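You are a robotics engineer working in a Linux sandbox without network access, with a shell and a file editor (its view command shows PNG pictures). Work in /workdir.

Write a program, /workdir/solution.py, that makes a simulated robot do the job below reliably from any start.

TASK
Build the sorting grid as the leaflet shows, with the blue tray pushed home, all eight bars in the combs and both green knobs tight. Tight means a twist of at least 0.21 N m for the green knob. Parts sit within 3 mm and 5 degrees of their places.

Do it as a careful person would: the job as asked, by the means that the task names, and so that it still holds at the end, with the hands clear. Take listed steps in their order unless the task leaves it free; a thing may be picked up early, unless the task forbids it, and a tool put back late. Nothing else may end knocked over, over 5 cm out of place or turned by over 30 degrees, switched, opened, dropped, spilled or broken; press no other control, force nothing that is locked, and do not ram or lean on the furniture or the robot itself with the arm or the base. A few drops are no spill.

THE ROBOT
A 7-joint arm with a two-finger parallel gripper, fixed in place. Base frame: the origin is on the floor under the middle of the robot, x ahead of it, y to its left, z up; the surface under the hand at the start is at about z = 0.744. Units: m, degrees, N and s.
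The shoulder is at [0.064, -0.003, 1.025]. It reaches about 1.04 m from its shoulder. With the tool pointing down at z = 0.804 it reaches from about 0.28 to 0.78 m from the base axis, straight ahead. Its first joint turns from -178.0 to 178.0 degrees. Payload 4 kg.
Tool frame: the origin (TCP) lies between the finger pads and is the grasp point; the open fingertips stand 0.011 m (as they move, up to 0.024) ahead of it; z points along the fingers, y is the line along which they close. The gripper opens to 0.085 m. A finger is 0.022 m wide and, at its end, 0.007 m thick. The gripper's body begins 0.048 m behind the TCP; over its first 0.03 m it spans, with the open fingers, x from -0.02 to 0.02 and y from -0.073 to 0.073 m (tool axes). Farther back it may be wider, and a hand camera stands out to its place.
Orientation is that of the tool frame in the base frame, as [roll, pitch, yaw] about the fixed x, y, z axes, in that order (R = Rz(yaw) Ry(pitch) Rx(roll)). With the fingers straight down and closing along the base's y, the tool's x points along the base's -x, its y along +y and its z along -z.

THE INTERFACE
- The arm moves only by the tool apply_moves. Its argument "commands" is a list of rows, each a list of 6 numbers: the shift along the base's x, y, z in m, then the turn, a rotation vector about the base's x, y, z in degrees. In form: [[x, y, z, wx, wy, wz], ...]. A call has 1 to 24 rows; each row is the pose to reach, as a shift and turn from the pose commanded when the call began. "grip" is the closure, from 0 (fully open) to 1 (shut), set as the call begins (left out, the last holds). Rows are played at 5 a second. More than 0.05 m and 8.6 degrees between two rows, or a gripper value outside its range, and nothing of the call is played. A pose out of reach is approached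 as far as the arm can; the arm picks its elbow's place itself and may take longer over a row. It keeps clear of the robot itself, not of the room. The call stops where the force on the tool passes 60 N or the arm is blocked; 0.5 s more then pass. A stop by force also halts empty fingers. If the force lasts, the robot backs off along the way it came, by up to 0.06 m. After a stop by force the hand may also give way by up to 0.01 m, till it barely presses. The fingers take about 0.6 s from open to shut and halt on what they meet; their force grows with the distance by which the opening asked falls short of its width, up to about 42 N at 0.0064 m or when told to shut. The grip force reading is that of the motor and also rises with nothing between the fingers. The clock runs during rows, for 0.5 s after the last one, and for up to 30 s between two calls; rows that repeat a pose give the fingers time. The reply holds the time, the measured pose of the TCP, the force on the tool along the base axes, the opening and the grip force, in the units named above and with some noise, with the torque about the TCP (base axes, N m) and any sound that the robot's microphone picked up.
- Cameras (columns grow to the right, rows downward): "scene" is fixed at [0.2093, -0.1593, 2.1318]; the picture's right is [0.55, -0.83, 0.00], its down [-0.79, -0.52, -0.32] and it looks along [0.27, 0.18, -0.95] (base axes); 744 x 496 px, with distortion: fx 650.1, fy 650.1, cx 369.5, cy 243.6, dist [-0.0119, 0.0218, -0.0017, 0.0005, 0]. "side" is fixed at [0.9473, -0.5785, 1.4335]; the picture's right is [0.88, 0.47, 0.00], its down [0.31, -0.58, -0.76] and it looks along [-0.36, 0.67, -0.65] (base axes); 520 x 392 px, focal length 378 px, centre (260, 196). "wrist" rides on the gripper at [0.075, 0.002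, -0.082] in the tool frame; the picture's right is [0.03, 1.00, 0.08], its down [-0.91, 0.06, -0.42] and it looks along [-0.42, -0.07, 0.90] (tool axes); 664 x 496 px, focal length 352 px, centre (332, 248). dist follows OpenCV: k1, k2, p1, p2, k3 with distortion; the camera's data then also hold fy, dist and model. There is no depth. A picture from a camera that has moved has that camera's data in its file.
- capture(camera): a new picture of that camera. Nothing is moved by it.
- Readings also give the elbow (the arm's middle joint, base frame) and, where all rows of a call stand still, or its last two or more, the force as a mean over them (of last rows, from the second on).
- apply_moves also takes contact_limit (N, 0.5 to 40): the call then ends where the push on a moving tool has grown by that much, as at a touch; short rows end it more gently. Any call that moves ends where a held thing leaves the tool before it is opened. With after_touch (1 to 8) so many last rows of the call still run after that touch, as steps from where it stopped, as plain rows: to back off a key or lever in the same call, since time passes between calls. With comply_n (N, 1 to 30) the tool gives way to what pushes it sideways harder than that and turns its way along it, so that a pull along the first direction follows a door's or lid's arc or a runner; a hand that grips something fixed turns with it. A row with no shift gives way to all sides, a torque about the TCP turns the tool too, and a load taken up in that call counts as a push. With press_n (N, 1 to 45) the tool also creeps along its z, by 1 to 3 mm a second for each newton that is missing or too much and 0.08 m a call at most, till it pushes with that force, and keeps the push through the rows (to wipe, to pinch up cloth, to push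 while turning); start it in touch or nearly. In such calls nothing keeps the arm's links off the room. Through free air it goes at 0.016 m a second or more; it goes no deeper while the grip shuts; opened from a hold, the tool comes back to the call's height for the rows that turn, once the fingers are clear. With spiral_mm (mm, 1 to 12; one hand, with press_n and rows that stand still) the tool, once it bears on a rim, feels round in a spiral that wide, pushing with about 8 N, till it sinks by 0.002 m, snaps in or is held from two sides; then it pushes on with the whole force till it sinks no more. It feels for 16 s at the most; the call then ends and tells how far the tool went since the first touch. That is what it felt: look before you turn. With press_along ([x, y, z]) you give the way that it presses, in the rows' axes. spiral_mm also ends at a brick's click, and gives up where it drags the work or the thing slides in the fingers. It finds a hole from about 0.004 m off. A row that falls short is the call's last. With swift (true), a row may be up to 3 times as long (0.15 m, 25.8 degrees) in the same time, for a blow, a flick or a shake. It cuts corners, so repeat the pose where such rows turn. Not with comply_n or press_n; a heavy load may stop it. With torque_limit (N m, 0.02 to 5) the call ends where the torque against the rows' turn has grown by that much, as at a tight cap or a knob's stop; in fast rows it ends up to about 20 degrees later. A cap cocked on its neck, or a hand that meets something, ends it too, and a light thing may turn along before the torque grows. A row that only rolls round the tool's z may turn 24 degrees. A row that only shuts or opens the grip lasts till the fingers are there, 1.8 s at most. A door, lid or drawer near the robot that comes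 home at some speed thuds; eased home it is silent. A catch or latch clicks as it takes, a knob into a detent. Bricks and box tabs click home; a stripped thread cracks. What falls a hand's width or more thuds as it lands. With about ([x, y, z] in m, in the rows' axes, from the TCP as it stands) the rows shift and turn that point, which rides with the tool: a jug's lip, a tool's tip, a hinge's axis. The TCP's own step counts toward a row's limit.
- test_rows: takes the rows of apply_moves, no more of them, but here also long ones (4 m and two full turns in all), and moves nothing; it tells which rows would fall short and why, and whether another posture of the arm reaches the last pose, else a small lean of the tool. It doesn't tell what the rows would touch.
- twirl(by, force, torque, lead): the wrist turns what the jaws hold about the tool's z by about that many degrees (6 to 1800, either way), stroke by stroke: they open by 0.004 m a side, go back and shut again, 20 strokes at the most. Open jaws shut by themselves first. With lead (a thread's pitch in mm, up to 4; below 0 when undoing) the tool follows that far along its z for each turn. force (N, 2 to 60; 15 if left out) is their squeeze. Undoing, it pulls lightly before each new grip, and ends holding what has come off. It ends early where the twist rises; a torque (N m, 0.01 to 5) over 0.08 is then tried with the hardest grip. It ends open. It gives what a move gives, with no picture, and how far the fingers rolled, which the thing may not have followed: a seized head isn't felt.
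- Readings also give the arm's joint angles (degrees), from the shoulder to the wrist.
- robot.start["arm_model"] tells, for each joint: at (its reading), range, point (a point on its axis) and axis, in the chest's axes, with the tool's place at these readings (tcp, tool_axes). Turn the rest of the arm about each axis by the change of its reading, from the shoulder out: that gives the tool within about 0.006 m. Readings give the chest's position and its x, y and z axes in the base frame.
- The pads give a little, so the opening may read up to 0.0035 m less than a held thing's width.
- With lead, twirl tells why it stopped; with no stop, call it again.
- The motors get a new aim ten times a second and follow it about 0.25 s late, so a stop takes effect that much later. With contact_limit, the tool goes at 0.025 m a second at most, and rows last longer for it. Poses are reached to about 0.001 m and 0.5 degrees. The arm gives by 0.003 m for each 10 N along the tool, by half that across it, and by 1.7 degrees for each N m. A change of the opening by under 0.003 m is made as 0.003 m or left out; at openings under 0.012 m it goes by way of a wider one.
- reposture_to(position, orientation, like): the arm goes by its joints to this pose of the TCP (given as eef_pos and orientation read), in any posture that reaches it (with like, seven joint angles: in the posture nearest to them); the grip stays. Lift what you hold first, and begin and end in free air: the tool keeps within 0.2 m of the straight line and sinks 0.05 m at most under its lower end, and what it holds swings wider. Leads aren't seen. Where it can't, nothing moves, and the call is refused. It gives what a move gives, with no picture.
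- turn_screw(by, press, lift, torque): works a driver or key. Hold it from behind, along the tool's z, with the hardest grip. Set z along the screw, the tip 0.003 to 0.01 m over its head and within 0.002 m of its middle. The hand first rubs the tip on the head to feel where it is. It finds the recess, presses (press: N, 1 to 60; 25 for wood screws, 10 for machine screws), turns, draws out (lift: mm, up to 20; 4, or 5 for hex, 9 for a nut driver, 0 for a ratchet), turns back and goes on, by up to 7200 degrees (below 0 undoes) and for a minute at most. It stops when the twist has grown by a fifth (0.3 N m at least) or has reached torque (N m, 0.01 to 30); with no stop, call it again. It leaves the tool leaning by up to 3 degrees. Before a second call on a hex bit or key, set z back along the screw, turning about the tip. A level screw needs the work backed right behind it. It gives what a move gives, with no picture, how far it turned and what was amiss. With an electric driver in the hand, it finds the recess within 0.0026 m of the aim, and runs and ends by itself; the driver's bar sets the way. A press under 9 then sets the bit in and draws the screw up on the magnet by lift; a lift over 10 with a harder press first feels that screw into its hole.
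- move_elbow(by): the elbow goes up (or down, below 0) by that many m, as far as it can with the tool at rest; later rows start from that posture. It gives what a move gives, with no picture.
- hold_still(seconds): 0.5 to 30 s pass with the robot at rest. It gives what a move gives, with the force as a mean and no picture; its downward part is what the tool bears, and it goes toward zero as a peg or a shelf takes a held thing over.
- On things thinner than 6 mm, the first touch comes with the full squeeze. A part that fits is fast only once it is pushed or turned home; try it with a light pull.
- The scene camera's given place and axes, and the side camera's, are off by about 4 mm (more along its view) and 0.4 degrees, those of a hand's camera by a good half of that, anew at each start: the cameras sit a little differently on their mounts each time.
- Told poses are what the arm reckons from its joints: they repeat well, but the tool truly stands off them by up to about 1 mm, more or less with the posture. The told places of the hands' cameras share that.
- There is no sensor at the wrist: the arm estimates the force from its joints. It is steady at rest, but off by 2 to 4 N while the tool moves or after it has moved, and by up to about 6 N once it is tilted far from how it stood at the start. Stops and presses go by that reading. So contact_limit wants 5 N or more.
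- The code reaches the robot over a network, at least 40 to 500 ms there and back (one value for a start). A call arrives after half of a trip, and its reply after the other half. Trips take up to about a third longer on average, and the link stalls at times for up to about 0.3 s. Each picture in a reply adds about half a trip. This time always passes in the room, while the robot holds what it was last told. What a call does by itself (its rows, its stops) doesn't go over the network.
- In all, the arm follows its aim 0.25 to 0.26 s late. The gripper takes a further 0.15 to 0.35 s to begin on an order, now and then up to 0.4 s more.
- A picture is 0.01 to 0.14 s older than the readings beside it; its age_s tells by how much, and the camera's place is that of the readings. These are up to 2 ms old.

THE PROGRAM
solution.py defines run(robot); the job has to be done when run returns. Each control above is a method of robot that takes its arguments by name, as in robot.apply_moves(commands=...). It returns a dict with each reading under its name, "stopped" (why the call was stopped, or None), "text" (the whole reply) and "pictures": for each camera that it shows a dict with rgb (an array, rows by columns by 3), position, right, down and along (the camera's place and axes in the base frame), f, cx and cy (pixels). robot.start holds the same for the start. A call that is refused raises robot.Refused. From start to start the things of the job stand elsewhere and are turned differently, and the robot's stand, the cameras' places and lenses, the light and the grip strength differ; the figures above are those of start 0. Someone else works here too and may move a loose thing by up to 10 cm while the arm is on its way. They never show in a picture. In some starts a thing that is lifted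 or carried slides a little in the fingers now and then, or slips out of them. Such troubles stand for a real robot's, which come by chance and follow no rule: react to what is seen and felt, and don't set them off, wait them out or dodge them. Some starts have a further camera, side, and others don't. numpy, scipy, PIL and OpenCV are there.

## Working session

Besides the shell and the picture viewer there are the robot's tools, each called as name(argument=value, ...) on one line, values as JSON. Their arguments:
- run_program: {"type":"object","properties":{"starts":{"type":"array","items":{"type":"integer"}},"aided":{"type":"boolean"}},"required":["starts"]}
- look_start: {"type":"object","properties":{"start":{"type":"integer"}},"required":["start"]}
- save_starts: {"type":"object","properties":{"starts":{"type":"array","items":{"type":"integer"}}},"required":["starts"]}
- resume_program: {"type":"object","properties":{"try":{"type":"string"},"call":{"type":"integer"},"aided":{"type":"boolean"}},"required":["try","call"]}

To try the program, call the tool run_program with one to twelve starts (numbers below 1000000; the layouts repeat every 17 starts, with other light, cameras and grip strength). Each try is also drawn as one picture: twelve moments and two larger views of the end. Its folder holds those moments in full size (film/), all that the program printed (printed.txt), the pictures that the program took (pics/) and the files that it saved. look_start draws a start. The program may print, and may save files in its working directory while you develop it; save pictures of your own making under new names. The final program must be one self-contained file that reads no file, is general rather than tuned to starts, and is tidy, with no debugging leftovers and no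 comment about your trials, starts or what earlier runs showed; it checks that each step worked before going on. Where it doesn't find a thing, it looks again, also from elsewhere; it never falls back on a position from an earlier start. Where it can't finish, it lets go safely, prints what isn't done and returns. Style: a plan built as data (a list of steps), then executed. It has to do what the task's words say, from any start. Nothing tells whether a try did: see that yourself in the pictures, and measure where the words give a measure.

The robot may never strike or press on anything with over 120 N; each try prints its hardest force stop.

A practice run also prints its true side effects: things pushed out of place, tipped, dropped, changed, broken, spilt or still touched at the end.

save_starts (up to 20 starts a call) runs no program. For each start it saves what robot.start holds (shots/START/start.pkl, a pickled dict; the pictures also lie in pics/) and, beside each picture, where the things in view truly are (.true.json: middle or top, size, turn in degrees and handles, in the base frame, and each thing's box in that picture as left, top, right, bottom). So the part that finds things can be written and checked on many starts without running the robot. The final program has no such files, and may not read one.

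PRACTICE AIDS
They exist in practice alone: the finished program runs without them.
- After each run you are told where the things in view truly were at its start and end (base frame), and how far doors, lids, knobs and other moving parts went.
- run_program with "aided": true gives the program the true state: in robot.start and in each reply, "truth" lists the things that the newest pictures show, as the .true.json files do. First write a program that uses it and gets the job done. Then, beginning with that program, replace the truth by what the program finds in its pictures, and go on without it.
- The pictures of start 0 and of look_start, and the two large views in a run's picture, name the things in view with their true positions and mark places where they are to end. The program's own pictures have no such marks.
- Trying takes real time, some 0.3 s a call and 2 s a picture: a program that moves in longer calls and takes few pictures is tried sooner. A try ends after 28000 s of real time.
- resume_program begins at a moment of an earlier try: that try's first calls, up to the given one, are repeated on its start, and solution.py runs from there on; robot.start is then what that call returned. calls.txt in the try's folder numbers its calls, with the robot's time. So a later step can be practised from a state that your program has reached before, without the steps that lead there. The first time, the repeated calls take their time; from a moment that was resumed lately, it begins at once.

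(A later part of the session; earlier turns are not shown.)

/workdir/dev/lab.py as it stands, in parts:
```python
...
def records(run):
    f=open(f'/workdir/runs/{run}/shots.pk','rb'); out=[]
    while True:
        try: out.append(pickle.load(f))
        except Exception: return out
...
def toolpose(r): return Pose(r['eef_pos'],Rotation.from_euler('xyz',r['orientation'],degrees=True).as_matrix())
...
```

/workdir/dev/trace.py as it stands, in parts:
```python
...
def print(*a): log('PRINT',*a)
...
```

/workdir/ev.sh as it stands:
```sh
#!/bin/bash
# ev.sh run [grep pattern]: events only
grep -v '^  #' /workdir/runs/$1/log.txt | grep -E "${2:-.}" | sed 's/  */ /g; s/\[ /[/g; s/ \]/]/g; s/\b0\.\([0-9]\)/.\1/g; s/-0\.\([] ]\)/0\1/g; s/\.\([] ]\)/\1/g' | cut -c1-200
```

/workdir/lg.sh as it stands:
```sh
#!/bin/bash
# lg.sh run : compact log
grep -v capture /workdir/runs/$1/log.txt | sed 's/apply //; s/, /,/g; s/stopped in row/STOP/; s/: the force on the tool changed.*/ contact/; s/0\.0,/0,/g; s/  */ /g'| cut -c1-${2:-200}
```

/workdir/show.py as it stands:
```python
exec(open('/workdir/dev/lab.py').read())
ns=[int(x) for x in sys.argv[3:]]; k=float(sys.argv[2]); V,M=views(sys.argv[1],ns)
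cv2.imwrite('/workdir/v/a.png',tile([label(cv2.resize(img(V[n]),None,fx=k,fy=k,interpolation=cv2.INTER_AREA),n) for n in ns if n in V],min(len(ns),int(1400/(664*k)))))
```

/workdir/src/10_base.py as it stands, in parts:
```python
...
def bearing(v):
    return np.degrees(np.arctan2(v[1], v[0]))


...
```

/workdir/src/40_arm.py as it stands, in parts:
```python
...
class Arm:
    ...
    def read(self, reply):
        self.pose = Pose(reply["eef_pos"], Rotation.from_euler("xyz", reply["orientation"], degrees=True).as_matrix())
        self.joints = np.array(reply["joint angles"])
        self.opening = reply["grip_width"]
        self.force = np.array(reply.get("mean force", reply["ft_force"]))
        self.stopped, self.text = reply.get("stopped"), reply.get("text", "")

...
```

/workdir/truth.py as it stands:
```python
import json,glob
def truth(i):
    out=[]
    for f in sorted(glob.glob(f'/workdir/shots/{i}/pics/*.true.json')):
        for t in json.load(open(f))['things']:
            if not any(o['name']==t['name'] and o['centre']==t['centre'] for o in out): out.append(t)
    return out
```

```bash
cd /workdir && ./lg.sh 020_start14 150 | awk '/gauge tray \[ ?0.2/{f=1} f{print} /SET ASIDE/{exit}' | cut -c1-150 | head -64; cat src/40_arm.py | sed -n 1,130p
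```

```text
gauge tray [ 0.2 0.6 2.6 2.2 -0. -0.1] m0.52 err[-0.9 0.2 -2. ]
sight frame [0. 0. 0. 0.] m0.80 err[-1.1 -0.1 -1.3]
 # 80 (6,[0.8,0.2,-25.0,-0.2,2.2,0.1]) {'contact_limit': 6} t165/155 [ 247.2 -105.3 794. ] F [ 0.3 -0.5 2.8] w16.7 
gauge tray [0. 0. 0. 0. 0. 0.] m0.52 err[-1.1 1. -2.6] tilt2
sight frame [0. 0. 0. 0.] m0.80 err[-1.1 -0.1 -1.3]
 # 82 (2,[4.2,0.4,-4.0,0,-0,0.0]) t166/157 [ 251.6 -104.1 789. ] F [-0.2 -0.6 2.8] w16.7 
 # 83 (2,[4.3,0.4,0.7,0,0,0.0]) {'contact_limit': 6} t167/158 [ 256.2 -105.1 789.9] F [ 0.1 -2.3 2.3] w16.7 
 # 84 (8,[17.8,1.8,0,0,0,0.0]) {'contact_limit': 6} t169/160 [ 260.9 -103.5 789.9] F [-2.1 -2.6 0.9] w16.7 STOP 5 contact
 # 85 (2,[-9.4,-1.4,-0.4,-0.1,0.5,0.1]) t170/161 [ 251.2 -105.9 790. ] F [ 4.1 -1.8 3.3] w16.7 
 # 86 (2,[4.1,0.4,-0.5,0,0,0.0]) {'contact_limit': 6} t171/162 [ 256.2 -105.4 788.9] F [-0.2 -1.1 1.1] w16.7 
 # 87 (8,[17.8,1.6,0.3,0,0,0.0]) {'contact_limit': 6} t173/164 [ 261. -103.9 789.2] F [-1.4 -1.9 1.7] w16.7 STOP 5 contact
 # 88 (2,[-9.8,-1.0,0.4,0.2,-1.3,-0.0]) t174/165 [ 251.4 -105.6 789.7] F [3.5 0. 1.8] w16.7 
 # 89 (2,[4.0,0.2,-0.8,0,0,0.0]) {'contact_limit': 6} t175/166 [ 255.3 -105.3 788.9] F [-0.4 0.2 2.2] w16.7 
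 # 90 (8,[17.9,1.5,0.3,0,0,0.0]) {'contact_limit': 6} t176/168 [ 260.1 -104.6 789.1] F [-1.4 -3.2 2.2] w16.7 STOP 5 contact
 # 91 (2,[-8.4,-0.3,0.3,-0.3,2.2,0.0]) t178/169 [ 252.3 -105.2 790. ] F [ 2.5 -1.5 2.9] w16.7 
 # 92 (2,[4.2,0.4,0,0,0,0.0]) {'contact_limit': 6} t179/170 [ 256.5 -104.7 789.1] F [-0.6 -2.4 2.8] w16.7 
 # 93 (8,[17.8,1.2,0,0,0,0.0]) {'contact_limit': 6} t180/172 [ 261.5 -104.3 790. ] F [-1.8 -3. 1.9] w16.7 STOP 6 contact
 # 94 (3,[-10.5,-0.7,-0.4,0.2,-2.8,0.1]) t182/173 [ 251.4 -104.8 789.3] F [ 2.2 -0.5 2.4] w16.7 
 # 95 (2,[4.2,0.6,0.4,0,0,0.0]) {'contact_limit': 6} t183/174 [ 255.9 -103.8 789.7] F [ 0.9 -1.4 1.6] w16.7 
 # 96 (8,[17.7,1.2,0,0,0,0.0]) {'contact_limit': 6} t184/176 [ 260.2 -103.7 790. ] F [ 0.7 -2.4 2.5] w16.7 STOP 5 contact
 # 97 (2,[-8.8,-1.3,-0.5,-0,1.3,-0.8]) t185/177 [ 251.8 -105.8 788.9] F [ 1.8 -2.6 2.8] w16.7 
 # 98 (2,[4.0,-0.3,-1.1,0,0,0.0]) {'contact_limit': 6} t186/177 [ 255.3 -105.9 788. ] F [ 0.1 -1.4 3.3] w16.7 
 # 99 (8,[17.8,1.5,0,0,0,0.0]) {'contact_limit': 6} t188/179 [ 260.1 -105. 787.9] F [-1. -2.4 1.9] w16.7 STOP 5 contact
 # 100 (2,[-8.7,0.1,1.6,0.1,0.4,1.3]) t189/180 [ 251.3 -105.5 790. ] F [ 2.5 -0.9 0.7] w16.7 
 # 101 (2,[4.1,1.3,-0.2,0,0,0.0]) {'contact_limit': 6} t190/181 [ 255.1 -104.1 789.3] F [ 0. -1.9 1. ] w16.7 
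 # 102 (8,[17.9,1.3,0.3,0,0,0.0]) {'contact_limit': 6} t192/183 [ 260.4 -103.2 790. ] F [-1. -2.1 3.1] w16.7 STOP 5 contact
 # 103 (2,[-8.5,-1.7,-0.7,-0.2,1.9,-0.6]) t193/184 [ 252.1 -105.7 789.3] F [ 1.6 -2.2 5.1] w16.7 
 # 104 (2,[3.9,0.3,-1.4,0,0,0.0]) {'contact_limit': 6} t194/186 [ 256.3 -104.9 788.3] F [-0.3 -0.6 5. ] w16.7 
 # 105 (8,[17.8,1.8,0,0,0,0.0]) {'contact_limit': 6} t196/188 [ 261.6 -104. 788.4] F [-0.6 0. 1.8] w16.7 STOP 6 contact
 # 106 (3,[-10.8,-1.0,1.2,0.2,-4.2,0.1]) t197/189 [ 251.5 -105.4 789. ] F [ 1.8 -1. 1.2] w16.7 
 # 107 (2,[4.1,0.6,0.2,0,0,0.0]) {'contact_limit': 6} t198/190 [ 255.2 -104.7 788.6] F [-0.5 -1.6 0.7] w16.7 
 # 108 (8,[17.8,1.2,0.6,0,0,0.0]) {'contact_limit': 6} t200/192 [ 260. -104. 788.7] F [ 1.1 -2.9 1.5] w16.7 STOP 6 contact
 # 109 (2,[-8.6,-0.9,0.8,-0.1,2.1,0.1]) t201/193 [ 251. -105.3 790.2] F [0.8 0. 1.3] w16.7 
MOUTH False [0. 0. 0.]
 # 110 (1,[-2.1,-0.2,-2.1,0,-0,0.0]) {'contact_limit': 6} t202/194 [ 249.2 -105.9 787.7] F [ 1.7 -3.3 3.2] w16.7 
 # 111 (7,[-0.1,0.2,-10.1,0,0,0.0]) {'contact_limit': 6} t204/196 [ 248.8 -105. 779. ] F [ 0.7 -1.3 5.6] w16.7 
let go tray [ -0.2 -168. 0.5]
 # 112 (3,[0,0,0,0,0,0.0]) {'grip': 0.709} t205/198 [ 249. -105.1 777.8] F [ 1. -1.6 6.1] w25.1 
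 # 113 (3,[0,-0,30,0,0,0.0]) t207/198 [ 249.1 -105.3 808. ] F [ 2.4 -2.8 3. ] w25.1 
PRINT Trouble: the tray did not go into the frame
 # 114 (13,[183.5,20.8,131.4,3.7,-43.2,0.0]) t210/200 [432.7 -84.5 938.5] F [-0. -1.8 1.3] w25.1 
 # 116 (14,[121.2,10.5,19.9,-3.8,44.0,-0.0]) t214/203 [553.7 -74.3 959.1] F [-0.2 0. 2.1] w25.1 
frame [ 0.2 -0.2 -0.1 0. ] m0.75 err[-1.3 0.1 -1.3]
 # 118 (14,[-244.0,-88.0,-37.7,24.2,-19.0,-4.3]) t217/205 [ 310. -161.9 921.2] F [ 3.3 -0.6 1.5] w25.1 
 # 120 (17,[-11.4,132.5,-3.9,-45.4,-3.9,0.0]) t221/208 [298.4 -28.8 917.9] F [-0.4 -5. 1. ] w25.1 
measure tray(341,-97,-0.2|-85)t5.1 ok [ 0.2 -0.2 -0.8 -0.7 -0.3 0.1] err[-0.4 1. -0.2]
grasp tray cost 2.3 open 30 tips [ -0. -99. 13.] pitch -14 roll 0 r 0.30 cpu0.0
 # 122 (3,[0,0,0,0,0,0.0]) {'grip': 0.644} t223/210 [298.6 -29. 916.9] F [ 0.5 -5.1 1.8] w30.0 
 # 123 (9,[-50.2,-75.8,-34.9,20.7,20.2,-3.6]) t226/211 [ 248.6 -105.9 882.3] F [-0.3 0.7 2.1] w30.0 
 # 124 (4,[0,0.2,-64.1,-0,-0,-0.0]) t227/212 [ 248.2 -105.7 818.3] F [ 0.1 -0.6 4. ] w30.0 
 # 126 (6,[0.4,-0.6,-25.9,0,0,0.0]) {'contact_limit': 6} t229/214 [ 248.3 -105.8 792.7] F [ 1.3 -2.3 4.2] w30.0 
 # 127 (7,[0,-0,-14.0,0,0,0.0]) {'contact_limit': 6} t231/215 [ 248.8 -106. 778.7] F [ 0.3 -2.3 6. ] w30.0 
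 # 128 (3,[0,0,0,0,0,0.0]) {'grip': 1.0} t233/216 [ 248.9 -106. 778.7] F [ 0.3 -2. 6.3] w16.7 
 # 130 (5,[0,0,12.0,0,0,0.0]) t235/218 [ 249. -105.4 790.1] F [ 0.1 -0.3 2.8] w16.7 
 # 131 (4,[0,0,38.0,0,0,0.0]) t236/220 [ 248.2 -105.8 828.7] F [ 0.2 -2.1 -0.3] w16.7 
gauge tray [0. 0. 0. 0. 0. 0.] m0.52 err[-0.2 0. -0.3]
 # 133 (7,[-2.4,0.1,64.5,0.2,-0,-0.1]) t238/223 [ 246.3 -105.5 892.7] F [ 0.8 -1.4 0.5] w16.7 
gauge tray [0. 0. 0. 0. 0. 0.] m0.52 err[-0.7 -0. -0.5]
sight frame [0. 0. 0. 0.] m0.75 err[-1.3 0.1 -1.3]
 # 135 (15,[0,0,-74.6,0,0,-0.0]) {'contact_limit': 6} t241/226 [ 246.3 -105.9 871. ] F [ 0. -2.5 1.6] w16.7 STOP 6 contact
PRINT Trouble: the tray met something on its way
 # 136 (19,[85.1,81.1,22.1,0,-0.3,-90.2]) t248/234 [331.4 -23.9 892.7] F [ 1.4 -2.3 0.2] w16.7 
 # 137 (4,[0,-0.4,-75.0,-0,0,0.0]) t249/236 [331.4 -24.9 817.9] F [ 1.1 -2.6 1.9] w16.7 
 # 138 (7,[0,0,-32.0,-0,0,0.0]) {'contact_limit': 6} t251/238 [331.4 -24.3 785.5] F [ 2. -1.2 4.4] w16.7 


# ---------------------------------------------------------------------------- the arm

MAST, MAST_RADIUS = np.array([-0.05, 0.175, 0]), 0.027      # the upright on the robot's own stand


def from_mast(a, b):
    """How far the line from a to b stays from the mast."""
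    a, way = level(a), level(b - a)
    return norm(a + way * np.clip((MAST - a) @ way / (way @ way + 1e-12), 0, 1) - MAST) - MAST_RADIUS


def pointing(chain, direction):
    """The turn about z (the lesser of the two) and then about y that points z this way, and the axes after them."""
    local = direction @ chain
    about_z = wrap(2 * bearing(local)) / 2
    about_y = np.degrees(np.arctan2(local @ heading(about_z), local[2]))
    return about_z, about_y, chain @ turn(Z, about_z) @ turn(Y, about_y)


def closure(opening):
    return float(np.clip(1 - opening / FULL_OPENING, 0, 1))


def between(start, end, step=0.04, degrees=7.5):
    """Evenly spaced poses that lead from start to end."""
    distance, angle = start.gap(end)
    count = int(max(distance / step, angle / degrees)) + 1
    return [start.nudged(start.twist_to(end) * (k + 1) / count) for k in range(count)]


def through(stops, step=0.04, degrees=7.5):
    return [pose for a, b in zip(stops, stops[1:]) for pose in between(a, b, step, degrees)]


class Arm:
    """Moves the tool and keeps the last readings."""

    def __init__(self, robot):
        self.robot = robot
        model, chest = robot.start["arm_model"], np.array(robot.start["chest position"])
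        point = np.array(model["point"]) + chest
        self.shoulder = np.r_[point[0, :2], point[1, 2]]
        self.upper, self.fore = norm(point[3] - point[1]), norm(point[5] - point[3])
        self.hand = norm(model["tcp"] + chest - point[5])
        self.limits = np.array(model["range"], float)
        self.read(robot.start)
        self.aim = self.pose

    def read(self, reply):
        self.pose = Pose(reply["eef_pos"], Rotation.from_euler("xyz", reply["orientation"], degrees=True).as_matrix())
        self.joints = np.array(reply["joint angles"])
        self.opening = reply["grip_width"]
        self.force = np.array(reply.get("mean force", reply["ft_force"]))
        self.stopped, self.text = reply.get("stopped"), reply.get("text", "")

    def call(self, control, aim=None, **arguments):
        """Rows count from the pose last commanded, which the arm meets to the nearest mm: self.aim keeps track of it."""
        try:
            self.read(getattr(self.robot, control)(**arguments))
        except self.robot.Refused as refusal:
            raise Trouble(f"{control} was refused: {refusal}")
        aim = self.pose if aim is None or self.stopped else aim
        lean = rotation_vector(aim.R @ self.pose.R.T)
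        lean *= min(1, np.radians(0.45) / (norm(lean) + 1e-9))
        self.aim = Pose(self.pose.p + np.clip(aim.p - self.pose.p, -0.55 * MM, 0.55 * MM), rotation(lean) @ self.pose.R)

    def posture(self, pose, spare=1):
        """Joint angles for this pose, with the elbow as high as the mast allows and so many degrees to spare; else None."""
        wrist = pose.p - self.hand * pose.z
        way = wrist - self.shoulder
        bend = (way @ way - self.upper ** 2 - self.fore ** 2) / (2 * self.upper * self.fore)
        if not np.cos(np.radians(self.limits[3, 1] - 0.5 - spare)) < bend < 0.95:
            return None
        if min(from_mast(wrist, pose.p) - 0.08, from_mast(wrist, pose @ (0.09, 0, -0.09)) - 0.035) < 0:
            return None
        along = (self.upper ** 2 - self.fore ** 2 + way @ way) / (2 * norm(way))
        up = axes(Z, way)[:, 0] * np.sqrt(self.upper ** 2 - along ** 2)
        for aside in (0, 15, -15, 30, -30, 50, -50):
            elbow = self.shoulder + along * unit(way) + turn(way, aside) @ up
            if min(from_mast(self.shoulder, elbow), from_mast(elbow, wrist)) < 0.075:
                continue
            swing, raised, chain = pointing(turn(Z, bearing(way)), elbow - self.shoulder)
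            swivel, bent, chain = pointing(chain, wrist - elbow)
            roll, nod, chain = pointing(chain, pose.z)
            joints = np.array([wrap(swing + bearing(way)), raised, -swivel, bent, -roll, nod, -bearing(-pose.x @ chain)])
            if ((joints > self.limits[:, 0] + spare) & (joints < self.limits[:, 1] - spare)).all() and abs(joints[6]) < 174 - 4 * spare:
                return joints
        return None

    def pose_of(self, joints):
        swing, raised, swivel, elbow, roll, nod, spin = joints
        return (Pose(self.shoulder, turn(Z, swing) @ turn(Y, raised) @ turn(Z, -swivel))
                @ Pose(self.upper * Z, turn(Y, elbow) @ turn(Z, -roll))
                @ Pose(self.fore * Z, turn(Y, nod) @ turn(Z, 180 - spin)) @ Pose(self.hand * Z))

    def swing(self, pose):
        """Goes to the pose joint by joint, through free air."""
        joints = self.posture(pose)
        if joints is None:
            raise Trouble("a pose is out of reach")
        self.call("reposture_to", pose, position=pose.p.tolist(), like=joints.tolist(),
                  orientation=Rotation.from_matrix(pose.R).as_euler("xyz", degrees=True).tolist())

    def follow(self, poses, lag=0.006, **options):
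        """Plays the poses as rows. Tells whether it got to the last one without a stop, and within this lag."""
        false_alarms = 0
        while poses:
            part, opening = poses[:24], self.opening
            rows = [[*(pose.p - self.aim.p), *np.degrees(rotation_vector(pose.R @ self.aim.R.T))] for pose in part]
            self.call("apply_moves", part[-1], commands=np.round(rows, 6).tolist(), **options)
            if "held thing" in (self.stopped or "") and (opening < 2.2 * MM or self.opening > 0.7 * opening) and false_alarms < 3:
                reached = np.argmin([norm(self.pose.twist_to(pose)) for pose in part])
                poses, false_alarms = between(self.aim, poses[reached]) + poses[reached + 1:], false_alarms + 1
            elif self.stopped or norm(self.pose.p - part[-1].p) > lag:
                return False
            else:
                poses = poses[24:]
        return True

    def straight(self, pose, step=0.03, **options):
        return self.follow(between(self.aim, pose, step), **options)

    def feel(self, pose, step=0.005, limit=6):
        """Goes slowly to the pose, unless it touches something on the way."""
        return self.straight(pose, step, lag=limit * MM, contact_limit=limit)

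    def grip(self, opening):
        self.call("apply_moves", self.aim, commands=[[0.0] * 6] * 3, grip=closure(opening))
```

```bash
cd /workdir && grep -E '^  # (84|87|93|96|108|135) ' runs/020_start14/log.txt | cut -c1-330; sed -n 1,40p dev/devtools.py; ./ev.sh 020_start56 | cut -c1-110 | sed -n '5,30p'
```

```text
  # 84 apply (8, [17.8, 1.8, 0.0, 0.0, 0.0, 0.0]) {'contact_limit': 6} t169/160 [ 260.9 -103.5  789.9] F [-2.1 -2.6  0.9] w16.7  stopped in row 5: the force on the tool changed by as much as was asked; the commanded pose now lies on the row's line, as far along as the tool got {'stopped in row 5': "the force on the tool changed 
  # 87 apply (8, [17.8, 1.6, 0.3, 0.0, 0.0, 0.0]) {'contact_limit': 6} t173/164 [ 261.  -103.9  789.2] F [-1.4 -1.9  1.7] w16.7  stopped in row 5: the force on the tool changed by as much as was asked; the commanded pose now lies on the row's line, as far along as the tool got {'stopped in row 5': "the force on the tool changed 
  # 93 apply (8, [17.8, 1.2, 0.0, 0.0, 0.0, 0.0]) {'contact_limit': 6} t180/172 [ 261.5 -104.3  790. ] F [-1.8 -3.   1.9] w16.7  stopped in row 6: the force on the tool changed by as much as was asked; the commanded pose now lies on the row's line, as far along as the tool got {'stopped in row 6': "the force on the tool changed 
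  # 96 apply (8, [17.7, 1.2, 0.0, 0.0, 0.0, 0.0]) {'contact_limit': 6} t184/176 [ 260.2 -103.7  790. ] F [ 0.7 -2.4  2.5] w16.7  stopped in row 5: the force on the tool changed by as much as was asked; the commanded pose now lies on the row's line, as far along as the tool got {'stopped in row 5': "the force on the tool changed 
  # 108 apply (8, [17.8, 1.2, 0.6, 0.0, 0.0, 0.0]) {'contact_limit': 6} t200/192 [ 260.  -104.   788.7] F [ 1.1 -2.9  1.5] w16.7  stopped in row 6: the force on the tool changed by as much as was asked; the commanded pose now lies on the row's line, as far along as the tool got {'stopped in row 6': "the force on the tool changed
  # 135 apply (15, [0.0, 0.0, -74.6, 0.0, 0.0, -0.0]) {'contact_limit': 6} t241/226 [ 246.3 -105.9  871. ] F [ 0.  -2.5  1.6] w16.7  stopped in row 6: the force on the tool changed by as much as was asked; the commanded pose now lies on the row's line, as far along as the tool got {'stopped in row 6': "the force on the tool chan

# ======================= development aids
import pickle, time
np.set_printoptions(precision=2,suppress=True,linewidth=200)
LOG=open('log.txt','w')
import builtins
def log(*a): builtins.print(*a,file=LOG,flush=True)
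MODEL={'at': [54.44, 15.47, 0.56, 84.4, -0.16, 80.11, 126.13], 'range': [[-175.0, 175.0], [-126.0, 126.0], [-175.0, 175.0], [2.0, 145.0], [-175.0, 175.0], [-117.0, 117.0], [-175.0, 175.0]], 'point': [[0.06, 0.0, -0.1284], [0.0644, -0.0031, 0.0], [0.1022, 0.0388, 0.2028], [0.1297, 0.0882, 0.4055], [0.2456, 0.2578, 0.3698], [0.307, 0.3422, 0.3516], [0.3069, 0.3424, 0.1841]], 'tcp': [0.3069, 0.3424, 0.0421]}
class Spy:
    def __init__(s,robot):
        s.r=robot; s.start=dict(robot.start); s.start.setdefault('arm_model',MODEL); s.Refused=robot.Refused; s.n=0; s.f=open('shots.pk','wb'); s.t=time.time()
        s.last=s.start; s.keep('start',s.start)
    def keep(s,cam,o):
        o=dict(o); o['pictures']={k:{**p,'rgb':cv2.imencode('.jpg',p['rgb'][:,:,::-1],[1,97,cv2.IMWRITE_JPEG_SAMPLING_FACTOR,cv2.IMWRITE_JPEG_SAMPLING_FACTOR_444])[1]} for k,p in o.get('pictures',{}).items()}
        pickle.dump((s.n,cam,o,{k:v for k,v in getattr(s,'last',s.start).items() if k in('eef_pos','orientation','grip_width')}),s.f); s.f.flush()
    def __getattr__(s,name):
        def f(**k):
            s.n+=1
            try: o=getattr(s.r,name)(**k)
            except s.r.Refused as e: log('  #',s.n,name,'REFUSED',e); raise
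            if 'truth' in o: s.truth=o['truth']
            if name=='capture': s.keep(k['camera'],o); log('  #',s.n,'capture',k['camera']); return o
            if name=='test_rows': return o
            s.last=o; c=k.get('commands'); kk={a:(round(b,3) if isinstance(b,float) else b) for a,b in k.items() if a not in('commands','position','orientation','like')}
            log('  #',s.n,name[:5],(len(c),(np.array(c[-1])*[1e3,1e3,1e3,1,1,1]).round(1).tolist()) if c else '',kk or '','t%.0f/%.0f'%(o['clock'],time.time()-s.t),(np.array(o['eef_pos'])*1e3).round(1),'F',np.round(o.get('mean force',o['ft_force']),1),'w%.1f'%(o['grip_width']*1e3),np.round(o['joint angles']).astype(int) if not c else '',o['stopped'] or '',{a:b for a,b in o.items() if a not in ('stopped','text','clock','eef_pos','orientation','ft_force','moment','grip_width','grasp_force','joint angles','elbow','chest position','chest axes','mean force','pictures','truth') and 'joints allow' not in a} or '')
            if any('sound' in a or 'heard' in a for a in o) or 'sound' in o['text']: log('SOUND',s.n,[(a,b) for a,b in o.items() if 'sound' in a or 'heard' in a])
            if o['stopped'] and name!='twirl' and 'force on the tool changed' not in o['stopped']: log('STOPPED',s.n,o['stopped'][:90])
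            if name=='twirl': log('  # text',o['text'].split('clock')[0][:300].replace('\n',' '),o['moment'])
            return o
        return f
def truths(robot):
    T=[]
    for c in ('scene','wrist','side'):
        try: t=robot.r.capture(camera=c)['truth']; robot.n+=1
        except robot.Refused: continue
        for x in (t['things'] if isinstance(t,dict) else t):
            if not any(o['name']==x['name'] and o['centre']==x['centre'] for o in T): T.append(x)
    return T
def as_things(T,s=None):
    s=s or [t for t in T if 'frame' in t['name']][0]['size'][0]/.194; out=[]
===== put the tray into the frame #58 t126/128
measure tray(336,-102,.6|3)t5.4 ok [-.6 .1 .6 .2 .4 .1] err[.7 0 .1]
grasp tray cost 2.4 open 31 tips [0 -101 13] pitch -14 roll 0 r .29 cpu0.1
gauge tray [0 0 0 0 0 0] m0.74 err[.9 .9 0]
gauge tray [.2 .4 2.5 2.2 .1 -.1] m0.50 err[.7 1.3 -1.7]
sight frame [0 0 0 0] m0.83 err[-.2 .5 -.5]
gauge tray [0 0 0 0 0 0] m0.50 err[.3 1.7 -1.4] tilt2
sight frame [0 0 0 0] m0.83 err[-.2 .5 -.5]
gauge tray [0 0 0 0 0 0] m0.50 err[.6 1.9 -1.4] tilt2
sight frame [0 0 0 0] m0.83 err[-.2 .5 -.5]
MOUTH False [0 0 0]
let go tray [.4 -167.9 -.2]
PRINT Trouble: the tray did not go into the frame
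frame [-.1 -.3 .2 0] m0.76 err[0 .8 -.6]
measure tray(342,-80,.8|-96)t5.5 ok [.2 1.1 1 -.1 -.4 .2] err[.5 1 .1]
grasp tray cost 2.1 open 31 tips [0 -101 13] pitch -14 roll 0 r .29 cpu0.0
gauge tray [0 0 0 0 0 0] m0.50 err[.5 1 -.2]
gauge tray [0 0 0 0 0 0] m0.50 err[.2 1.1 -.5]
sight frame [0 0 0 0] m0.76 err[0 .8 -.6]
gauge tray [0 0 0 0 0 0] m0.50 err[.1 1.6 -.9]
sight frame [0 0 0 0] m0.76 err[0 .8 -.6]
gauge tray [0 0 0 0 0 0] m0.50 err[.2 1.8 -.9]
sight frame [0 0 0 0] m0.76 err[0 .8 -.6]
MOUTH True [-.7 0 0]
let go tray [.4 -26.2 9.3]
frame [.1 .2 0 0] m0.77 err[-.2 .6 -.7]
```

```bash
cd /workdir && ./ev.sh 020_start66 | cut -c1-110 | grep -v '^sight' | sed -n '2,22p'; ./lg.sh 020_start66 150 | awk '/^grasp tray/{f=1} f{print} /PRINT Trouble/{exit}' | grep "contact_limit': 11" | sed "s/{'contact_limit': 11}//" | cut -c1-120 | head -24
```

```text
calib size 1.0612 table .7386 match .82 [.07 3.79 .23 -.06 .14 -.04] err[-.4 -.5 -1.6] 6
leaflets ([-.21, .25], '.50', '[.01 -.15 0]')
survey t5.3 s5.9 s6.3 c5.3 c4.1 k6.1 k6.1 b4.3 b4.2 b3.8 b3.7 b3.5 b3.4 b2.5 b2.0 r2.7 r2.5 
===== put the tray into the frame #55 t126/125
measure tray(391,258,-.4|43)t4.5 ok [0 -.4 -.2 -.1 0 .2] err[-.1 .1 -.2]
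grasp tray cost 1.8 open 17 tips [61 46 31] pitch 7 roll 0 r .42 cpu0.1
gauge tray [0 0 -2.8 0 0 0] m0.53 err[1.1 -1.1 1.2] tilt1
gauge tray [0 0 0 0 0 0] m0.53 err[1.4 -.9 .2] tilt24
gauge tray [0 0 0 0 0 0] m0.53 err[.4 -.8 -.2] tilt24
gauge tray [0 -2.3 -5.2 0 0 0] m0.42 err[1.1 .3 10.1] tilt19
gauge tray [0 0 0 0 0 0] m0.42 err[1.3 .8 10.4] tilt19
gauge tray [0 0 0 0 0 0] m0.42 err[.9 .5 12.2] tilt18
gauge tray [0 .7 1.7 0 0 0] m0.47 err[.7 -.1 10.3] tilt18
gauge tray [0 0 0 0 0 0] m0.47 err[.5 -.6 10.6] tilt18
gauge tray [0 0 0 0 0 0] m0.47 err[.6 -.7 10.1] tilt18
gauge tray [0 0 0 0 0 0] m0.47 err[1.1 -.6 11.3] tilt17
gauge tray [0 0 0 0 0 0] m0.47 err[1.2 -.7 11.7] tilt17
PRINT Trouble: the tray did not go into the frame
let go tray [18.9 169.3 2.3]
SET ASIDE
frame [0 -.2 .1 0] m0.76 err[-.5 -.3 -1.7]
 # 77 (17,[0,0,-48.9,0,0,-0.0])  t176/164 [478.5 375. 884.3] F [-1.6 -1.8 -1.1] w3.7 STOP 15 contact
 # 78 (12,[0.8,1.1,35.8,0,-0,0.7])  t179/168 [479.5 377. 919.9] F [-0.3 0.3 -2. ] w3.7 
 # 83 (17,[0,-0.8,-48.9,-0,0,-0.0])  t189/179 [478. 375. 882.1] F [-2.9 -3.9 0.4] w3.1 STOP 17 contact
 # 84 (15,[1.1,3.1,43.7,0.7,0.2,0.4])  t193/183 [480.3 381. 925. ] F [-1. 0. -2.5] w3.1 
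 # 90 (17,[0,0,-48.9,-0.1,-0,-0.1])  t203/195 [480. 374.7 885.1] F [-2.7 -2.9 -0.7] w3.1 STOP 16 contact
 # 91 (13,[1.2,1.8,38.9,0.3,-0.2,0.5])  t207/199 [482.9 378.9 924.2] F [-0.4 0.1 -1.5] w3.1 
 # 97 (17,[0,0,-48.9,0,0,0.0])  t218/212 [475.8 375.1 880.2] F [-1.5 -2.8 0.2] w3.1 STOP 17 contact
 # 98 (15,[0.8,1.8,43.8,0.1,-0.1,0.1])  t222/216 [478. 379.3 923.9] F [-0.6 -1.2 -2.3] w3.1 
 # 103 (17,[0,0,-48.9,0,-0,-0.0])  t232/230 [484.4 378. 874.8] F [ 0.1 -0.1 2.9] w3.1 
 # 104 (24,[18.6,25.1,-34.1,6.9,-5.1,-0.1])  t234/234 [493.4 391.8 865.6] F [-2.6 -1.4 0.1] w3.1 STOP 9 contact
 # 105 (16,[-10.2,-14.8,8.5,-0,-0.2,0.0])  t236/235 [493.9 391.3 865.8] F [-0.8 -1.1 -0.4] w3.1 STOP 3 contact
 # 106 (21,[-10.7,-14.3,58.2,-0,-0.2,0.0])  t241/241 [483.3 376.9 923.8] F [-0.3 1. -1.9] w3.1 
```

```bash
cd /workdir && for r in 019_start8 019_start12 019_start13 019_start15 020_start63 020_start64 020_start66; do echo "## $r"; ./lg.sh $r 150 | awk '/^grasp tray/{print; n=0} /^gauge tray/{g=$0} /^sight/{s=$0} /contact_limit.: 11/{ if(n==0){print g; print s} if (n<3) print; n++} /^let go tray/{print}' | sed "s/{'contact_limit': 11}//; s/t[0-9]*\/[0-9]* \[[^]]*\]//; s/gauge tray \[[^]]*\]/ tray/; s/sight frame \[[^]]*\]/ frame/" | cut -c1-90; done; grep -n "SIDE_WALL\|GRIPS" -A1 src/60_grasp.py | head -20
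```

```text
## 019_start8
grasp tray cost 0.5 open 16 tips [54. 42. 26.] pitch 0 roll 0 r 0.37 cpu0.1
 tray m0.56 err[ 0. -0.8 -2.2] tilt25
 frame m0.57 err[-0.2 0. -1.1]
 # 75 (10,[0.5,0.6,-29.4,-0.4,-0,0.0])   F [ 2.1 -2.9 0.8] w2.8 
 # 77 (24,[8.4,31.0,-28.2,6.9,-1.9,-0.9])   F [-0.6 0. 2. ] w2.8 
 # 78 (8,[-1.4,-5.3,-12.6,7.3,-1.9,0.0])   F [ 1. -0.9 0.8] w2.8 
let go tray [ 0.1 -4.2 19.1]
## 019_start12
grasp tray cost 1.4 open 17 tips [-57. 44. 28.] pitch 0 roll 0 r 0.44 cpu0.1
 tray m0.67 err[ 0.3 -2.2 -5. ] tilt30
 frame m0.65 err[-0.4 -1. -1. ]
 # 85 (11,[0.3,-0,-31.1,-0,-0,0.0])   F [ 0.7 -0.9 2.4] w2.9 
 # 87 (24,[22.8,-23.1,-30.2,-5.3,-5.2,0.2])   F [ 1.4 -0.7 1.3] w2.9 
 # 88 (8,[-4.0,4.1,-13.0,-5.4,-5.2,0.0])   F [ 2.5 -1.7 -0.6] w2.9 
let go tray [-0.5 -4.6 19.5]
grasp tray cost 20.1 open 17 tips [-57. 44. 28.] pitch 0 roll -8 r 0.62 cpu0.6
grasp tray cost 20.8 open 17 tips [57. 44. 28.] pitch 0 roll 8 r 0.62 cpu0.6
grasp tray cost 21.7 open 17 tips [-57. 45. 29.] pitch -7 roll 8 r 0.62 cpu0.6
grasp tray cost 22.5 open 17 tips [57. 44. 28.] pitch 0 roll -8 r 0.62 cpu0.6
grasp tray cost 22.5 open 17 tips [-57. 39. 32.] pitch 21 roll 8 r 0.62 cpu0.6
grasp tray cost 24.9 open 17 tips [-57. 44. 29.] pitch -7 roll -8 r 0.62 cpu0.7
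grasp tray cost 24.5 open 17 tips [-57. 45. 29.] pitch -7 roll 8 r 0.62 cpu0.6
grasp tray cost 25.6 open 17 tips [57. 38. 33.] pitch -28 roll 8 r 0.62 cpu0.6
grasp tray cost 24.8 open 17 tips [-57. 39. 32.] pitch 21 roll 4 r 0.62 cpu0.6
## 019_start13
grasp tray cost 1.5 open 17 tips [61. 47. 29.] pitch 0 roll -0 r 0.30 cpu0.1
 tray m0.65 err[ 0.1 -2.2 -4.2] tilt29
 frame m0.66 err[ 1.4 0.3 -0.7]
 # 84 (12,[-0,-0,-33.5,0,0,0.0])   F [0.3 7. 4.8] w5.3 
 # 86 (24,[9.0,-44.9,-25.8,-5.0,-2.9,0.5])   F [-1.4 2.3 3.2] w8.3 STOP 13 contact
 # 87 (6,[-5.6,13.9,3.5,-0.9,-0.8,1.3])   F [-1. 1. -1.7] w5.6 
let go tray [ 2.7 -3.5 19.5]
## 019_start15
grasp tray cost 1.8 open 17 tips [61. 46. 31.] pitch 7 roll 0 r 0.42 cpu0.1
 tray m0.53 err[-0.5 -0.5 -0.4] tilt25
 frame m0.62 err[ 0.3 -1. -0.9]
 # 78 (11,[0.2,0.3,-32.3,0,0.2,0.1])   F [-2.2 -0.5 2.2] w3.9 
 # 80 (24,[30.3,36.8,-30.3,2.0,-2.3,-0.2])   F [-2.2 -2.4 2.4] w4.3 STOP 4 contact
 # 81 (4,[7.0,7.7,-5.3,-0.2,0.2,0.2])   F [-5.1 -2.9 -0.5] w4.3 STOP 3 contact
let go tray [ 2.4 -6.1 20.2]
grasp tray cost 24.4 open 10 tips [61. 47. 29.] pitch 0 roll -0 INDIRECT r 0.64 cpu0.4
grasp tray cost 25.8 open 10 tips [61. 47. 29.] pitch 0 roll 0 INDIRECT r 0.64 cpu0.4
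## 020_start63
grasp tray cost 1.4 open 17 tips [-57. 44. 28.] pitch 0 roll -0 r 0.44 cpu0.1
 tray m0.63 err[0.5 0.8 0.7] tilt25
 frame m0.75 err[ 0.3 0.7 -1.1]
 # 80 (17,[0.1,-0,-46.6,-0,0,0.0])   F [ 1.2 -1.2 -1.6] w2.9 
 # 81 (24,[21.7,-22.3,-31.9,-6.4,-6.3,0.0])   F [ 1.6 0.8 -2.3] w2.9 
 # 82 (7,[-3.6,3.7,-12.1,-4.7,-4.5,0.0])   F [ 0.2 -0.6 -1.3] w2.9 
let go tray [-0.1 -4.5 20.3]
## 020_start64
grasp tray cost 1.5 open 17 tips [61. 47. 29.] pitch 0 roll -0 r 0.30 cpu0.1
 tray m0.75 err[ 0.4 -3. -0.1] tilt24
 frame m0.78 err[ 1. -0.1 -1.6]
 # 80 (18,[0,-0.1,-49.2,0,0,0.0])   F [-1.8 1.2 1. ] w3.1 
 # 81 (24,[7.3,-32.5,-33.9,-8.8,-2.0,0.0])   F [-1.5 -0.1 0. ] w3.1 
 # 82 (7,[-1.2,5.4,-12.9,-6.3,-1.4,0.0])   F [-0.2 1.8 0.5] w3.1 
let go tray [-0.1 -3.4 19.5]
## 020_start66
grasp tray cost 1.8 open 17 tips [61. 46. 31.] pitch 7 roll 0 r 0.42 cpu0.1
 tray m0.53 err[ 0.4 -0.8 -0.2] tilt24
 frame m0.82 err[-0.4 -0.5 -1.6]
 # 77 (17,[0,0,-48.9,0,0,-0.0])   F [-1.6 -1.8 -1.1] w3.7 STOP 15 contact
 # 78 (12,[0.8,1.1,35.8,0,-0,0.7])   F [-0.3 0.3 -2. ] w3.7 
 # 83 (17,[0,-0.8,-48.9,-0,0,-0.0])   F [-2.9 -3.9 0.4] w3.1 STOP 17 contact
let go tray [ 18.9 169.3 2.3]
grasp tray cost 1.9 open 17 tips [61. 46. 31.] pitch 7 roll 0 r 0.46 cpu0.1
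 tray m0.47 err[ 0.9 1.6 -1.3] tilt24
 frame m0.76 err[-0.5 -0.3 -1.7]
 # 140 (17,[0,0,-48.9,0,0,-0.0])   F [-2.5 -2.7 0.1] w3.1 
 # 141 (24,[21.0,28.3,-31.7,6.4,-4.8,0.0])   F [-1.4 -2.1 -1.1] w3.1 STOP 4 contact
 # 142 (2,[0.9,0.4,2.6,1.1,-0.5,0.7])   F [-2.6 -4.1 -1.3] w3.7 
let go tray [ 18.3 169.6 5.2]
grasp tray cost 1.9 open 17 tips [61. 46. 31.] pitch 7 roll 0 r 0.46 cpu0.1
 tray m0.51 err[ 0.3 0.1 -1.2] tilt24
 frame m0.73 err[-0.3 -0.2 -1.7]
 # 205 (17,[0,0,-48.9,0,0,0.0])   F [-0.4 -1.4 -1.6] w3.1 
 # 206 (24,[19.9,26.4,-34.1,7.2,-5.4,-0.0])   F [-2.1 -2.6 -2.2] w3.1 STOP 4 contact
 # 207 (1,[0.2,-1.4,0.9,0.8,-0.3,0.4])   F [-2.6 -2.3 -1.2] w3.7 
let go tray [ 18.7 169. 2.4]
grasp tray cost 1.9 open 17 tips [61. 46. 31.] pitch 7 roll 0 r 0.46 cpu0.1
 tray m0.54 err[0.4 2.6 0.9] tilt24
 frame m0.74 err[-0.4 -0. -1.9]
 # 269 (17,[0,0,-48.9,0,-0,0.0])   F [-5.6 -4.7 6.8] w3.7 
 # 270 (16,[1.2,1.4,47.1,-0,0,0.0])   F [-0.9 0.7 -1.5] w3.1 
 # 275 (17,[0,-0.2,-48.9,-0,0,0.0])   F [-5.3 -5.4 2.9] w3.1 
let go tray [ 19. 169. 2.9]
grasp tray cost 1.9 open 17 tips [61. 46. 31.] pitch 7 roll 0 r 0.46 cpu0.1
 tray m0.58 err[0.4 1.2 1.3] tilt24
 frame m0.74 err[-0.8 -0.5 -1.9]
 # 336 (16,[0,0,-47.1,-0,-0,-0.0])   F [-0.4 0.7 -0.4] w3.1 
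 # 337 (24,[19.7,25.9,-34.0,7.2,-5.5,-0.0])   F [ 0.4 0. -1.1] w3.1 
 # 338 (7,[-3.5,-4.6,-13.1,5.2,-3.9,-0.0])   F [ 1.3 1.1 -0.8] w3.1 
let go tray [ 0.2 -4.2 19.6]
12:GRIPS = {
13-    "tray": Grip(stations(-92, 22), 15.5, (12, 3), (90, -90)),
--
19:SIDE_WALL = Grip(stations(44, 32, TRAY_WIDE - 1.25)[1:], 2.5, (4.5,), (90, -90), signed(4, 8))
20-# swivel: closing the fingers only turns the thing, for a better grasp afterwards.
--
66:        grip, scale, best, least = grip or GRIPS[thing.kind], MM * thing.size, None, TOO_COSTLY
67-        points, width = self.bench.obstacles(thing.middle(), 0.3, [thing]), grip.width * scale
```

```bash
cd /workdir && cat > /tmp/a.py <<'E'
exec(open('/workdir/dev/lab.py').read())
for run,ns in (('020_start66',[76,139,204,268,335]),('020_start64',[79]),('020_start63',[79])):
  for n,cam,o,r in records(run):
    if n in ns:
        t=o['truth']; t=t['things'] if isinstance(t,dict) else t
        T=toolpose(r)
        for x in t:
            if x['name'].endswith(('tray','frame')): print(n,{k:v for k,v in x.items() if k in('name','centre','turn','tilt','size')})
        print('   tool y',T.y,bearing(T.y))
E
python /tmp/a.py; python show.py 020_start66 0.8 76 139
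```

```text
76 {'name': 'brown grid frame', 'centre': [0.566, 0.39, 0.782], 'size': [0.206, 0.172, 0.088], 'tilt': 0}
76 {'name': 'blue catch tray', 'centre': [0.554, 0.375, 0.857], 'size': [0.124, 0.191, 0.038], 'tilt': 24}
   tool y [ 0.8 -0.6  0. ] -37.00000000000001
139 {'name': 'brown grid frame', 'centre': [0.566, 0.39, 0.782], 'size': [0.206, 0.172, 0.088], 'tilt': 0}
139 {'name': 'blue catch tray', 'centre': [0.552, 0.374, 0.857], 'size': [0.124, 0.191, 0.038], 'tilt': 24}
   tool y [ 0.8 -0.6 -0. ] -36.800000000000004
204 {'name': 'brown grid frame', 'centre': [0.566, 0.39, 0.782], 'size': [0.206, 0.172, 0.088], 'tilt': 0}
204 {'name': 'blue catch tray', 'centre': [0.553, 0.375, 0.857], 'size': [0.124, 0.191, 0.038], 'tilt': 24}
   tool y [ 0.8 -0.6  0. ] -36.670929753616974
268 {'name': 'brown grid frame', 'centre': [0.566, 0.39, 0.782], 'size': [0.206, 0.172, 0.088], 'tilt': 0}
268 {'name': 'blue catch tray', 'centre': [0.552, 0.374, 0.86], 'size': [0.124, 0.191, 0.038], 'tilt': 24}
   tool y [ 0.8 -0.6 -0. ] -36.72907024638303
335 {'name': 'brown grid frame', 'centre': [0.567, 0.391, 0.782], 'size': [0.206, 0.172, 0.088], 'tilt': 0}
335 {'name': 'blue catch tray', 'centre': [0.554, 0.375, 0.858], 'size': [0.124, 0.191, 0.038], 'tilt': 24}
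   tool y [ 0.79 -0.61  0.  ] -37.49999999999999
79 {'name': 'brown grid frame', 'centre': [0.576, -0.137, 0.782], 'size': [0.208, 0.174, 0.089], 'tilt': 0}
79 {'name': 'blue catch tray', 'centre': [0.572, -0.12, 0.857], 'size': [0.126, 0.193, 0.039], 'tilt': 24}
   tool y [-0.97 -0.22  0.  ] -167.11833363153485
79 {'name': 'brown grid frame', 'centre': [0.64, 0.255, 0.779], 'size': [0.195, 0.163, 0.083], 'tilt': 0}
79 {'name': 'blue catch tray', 'centre': [0.627, 0.268, 0.851], 'size': [0.118, 0.181, 0.036], 'tilt': 25}
   tool y [-0.72 -0.7   0.  ] -135.81897140755987
```

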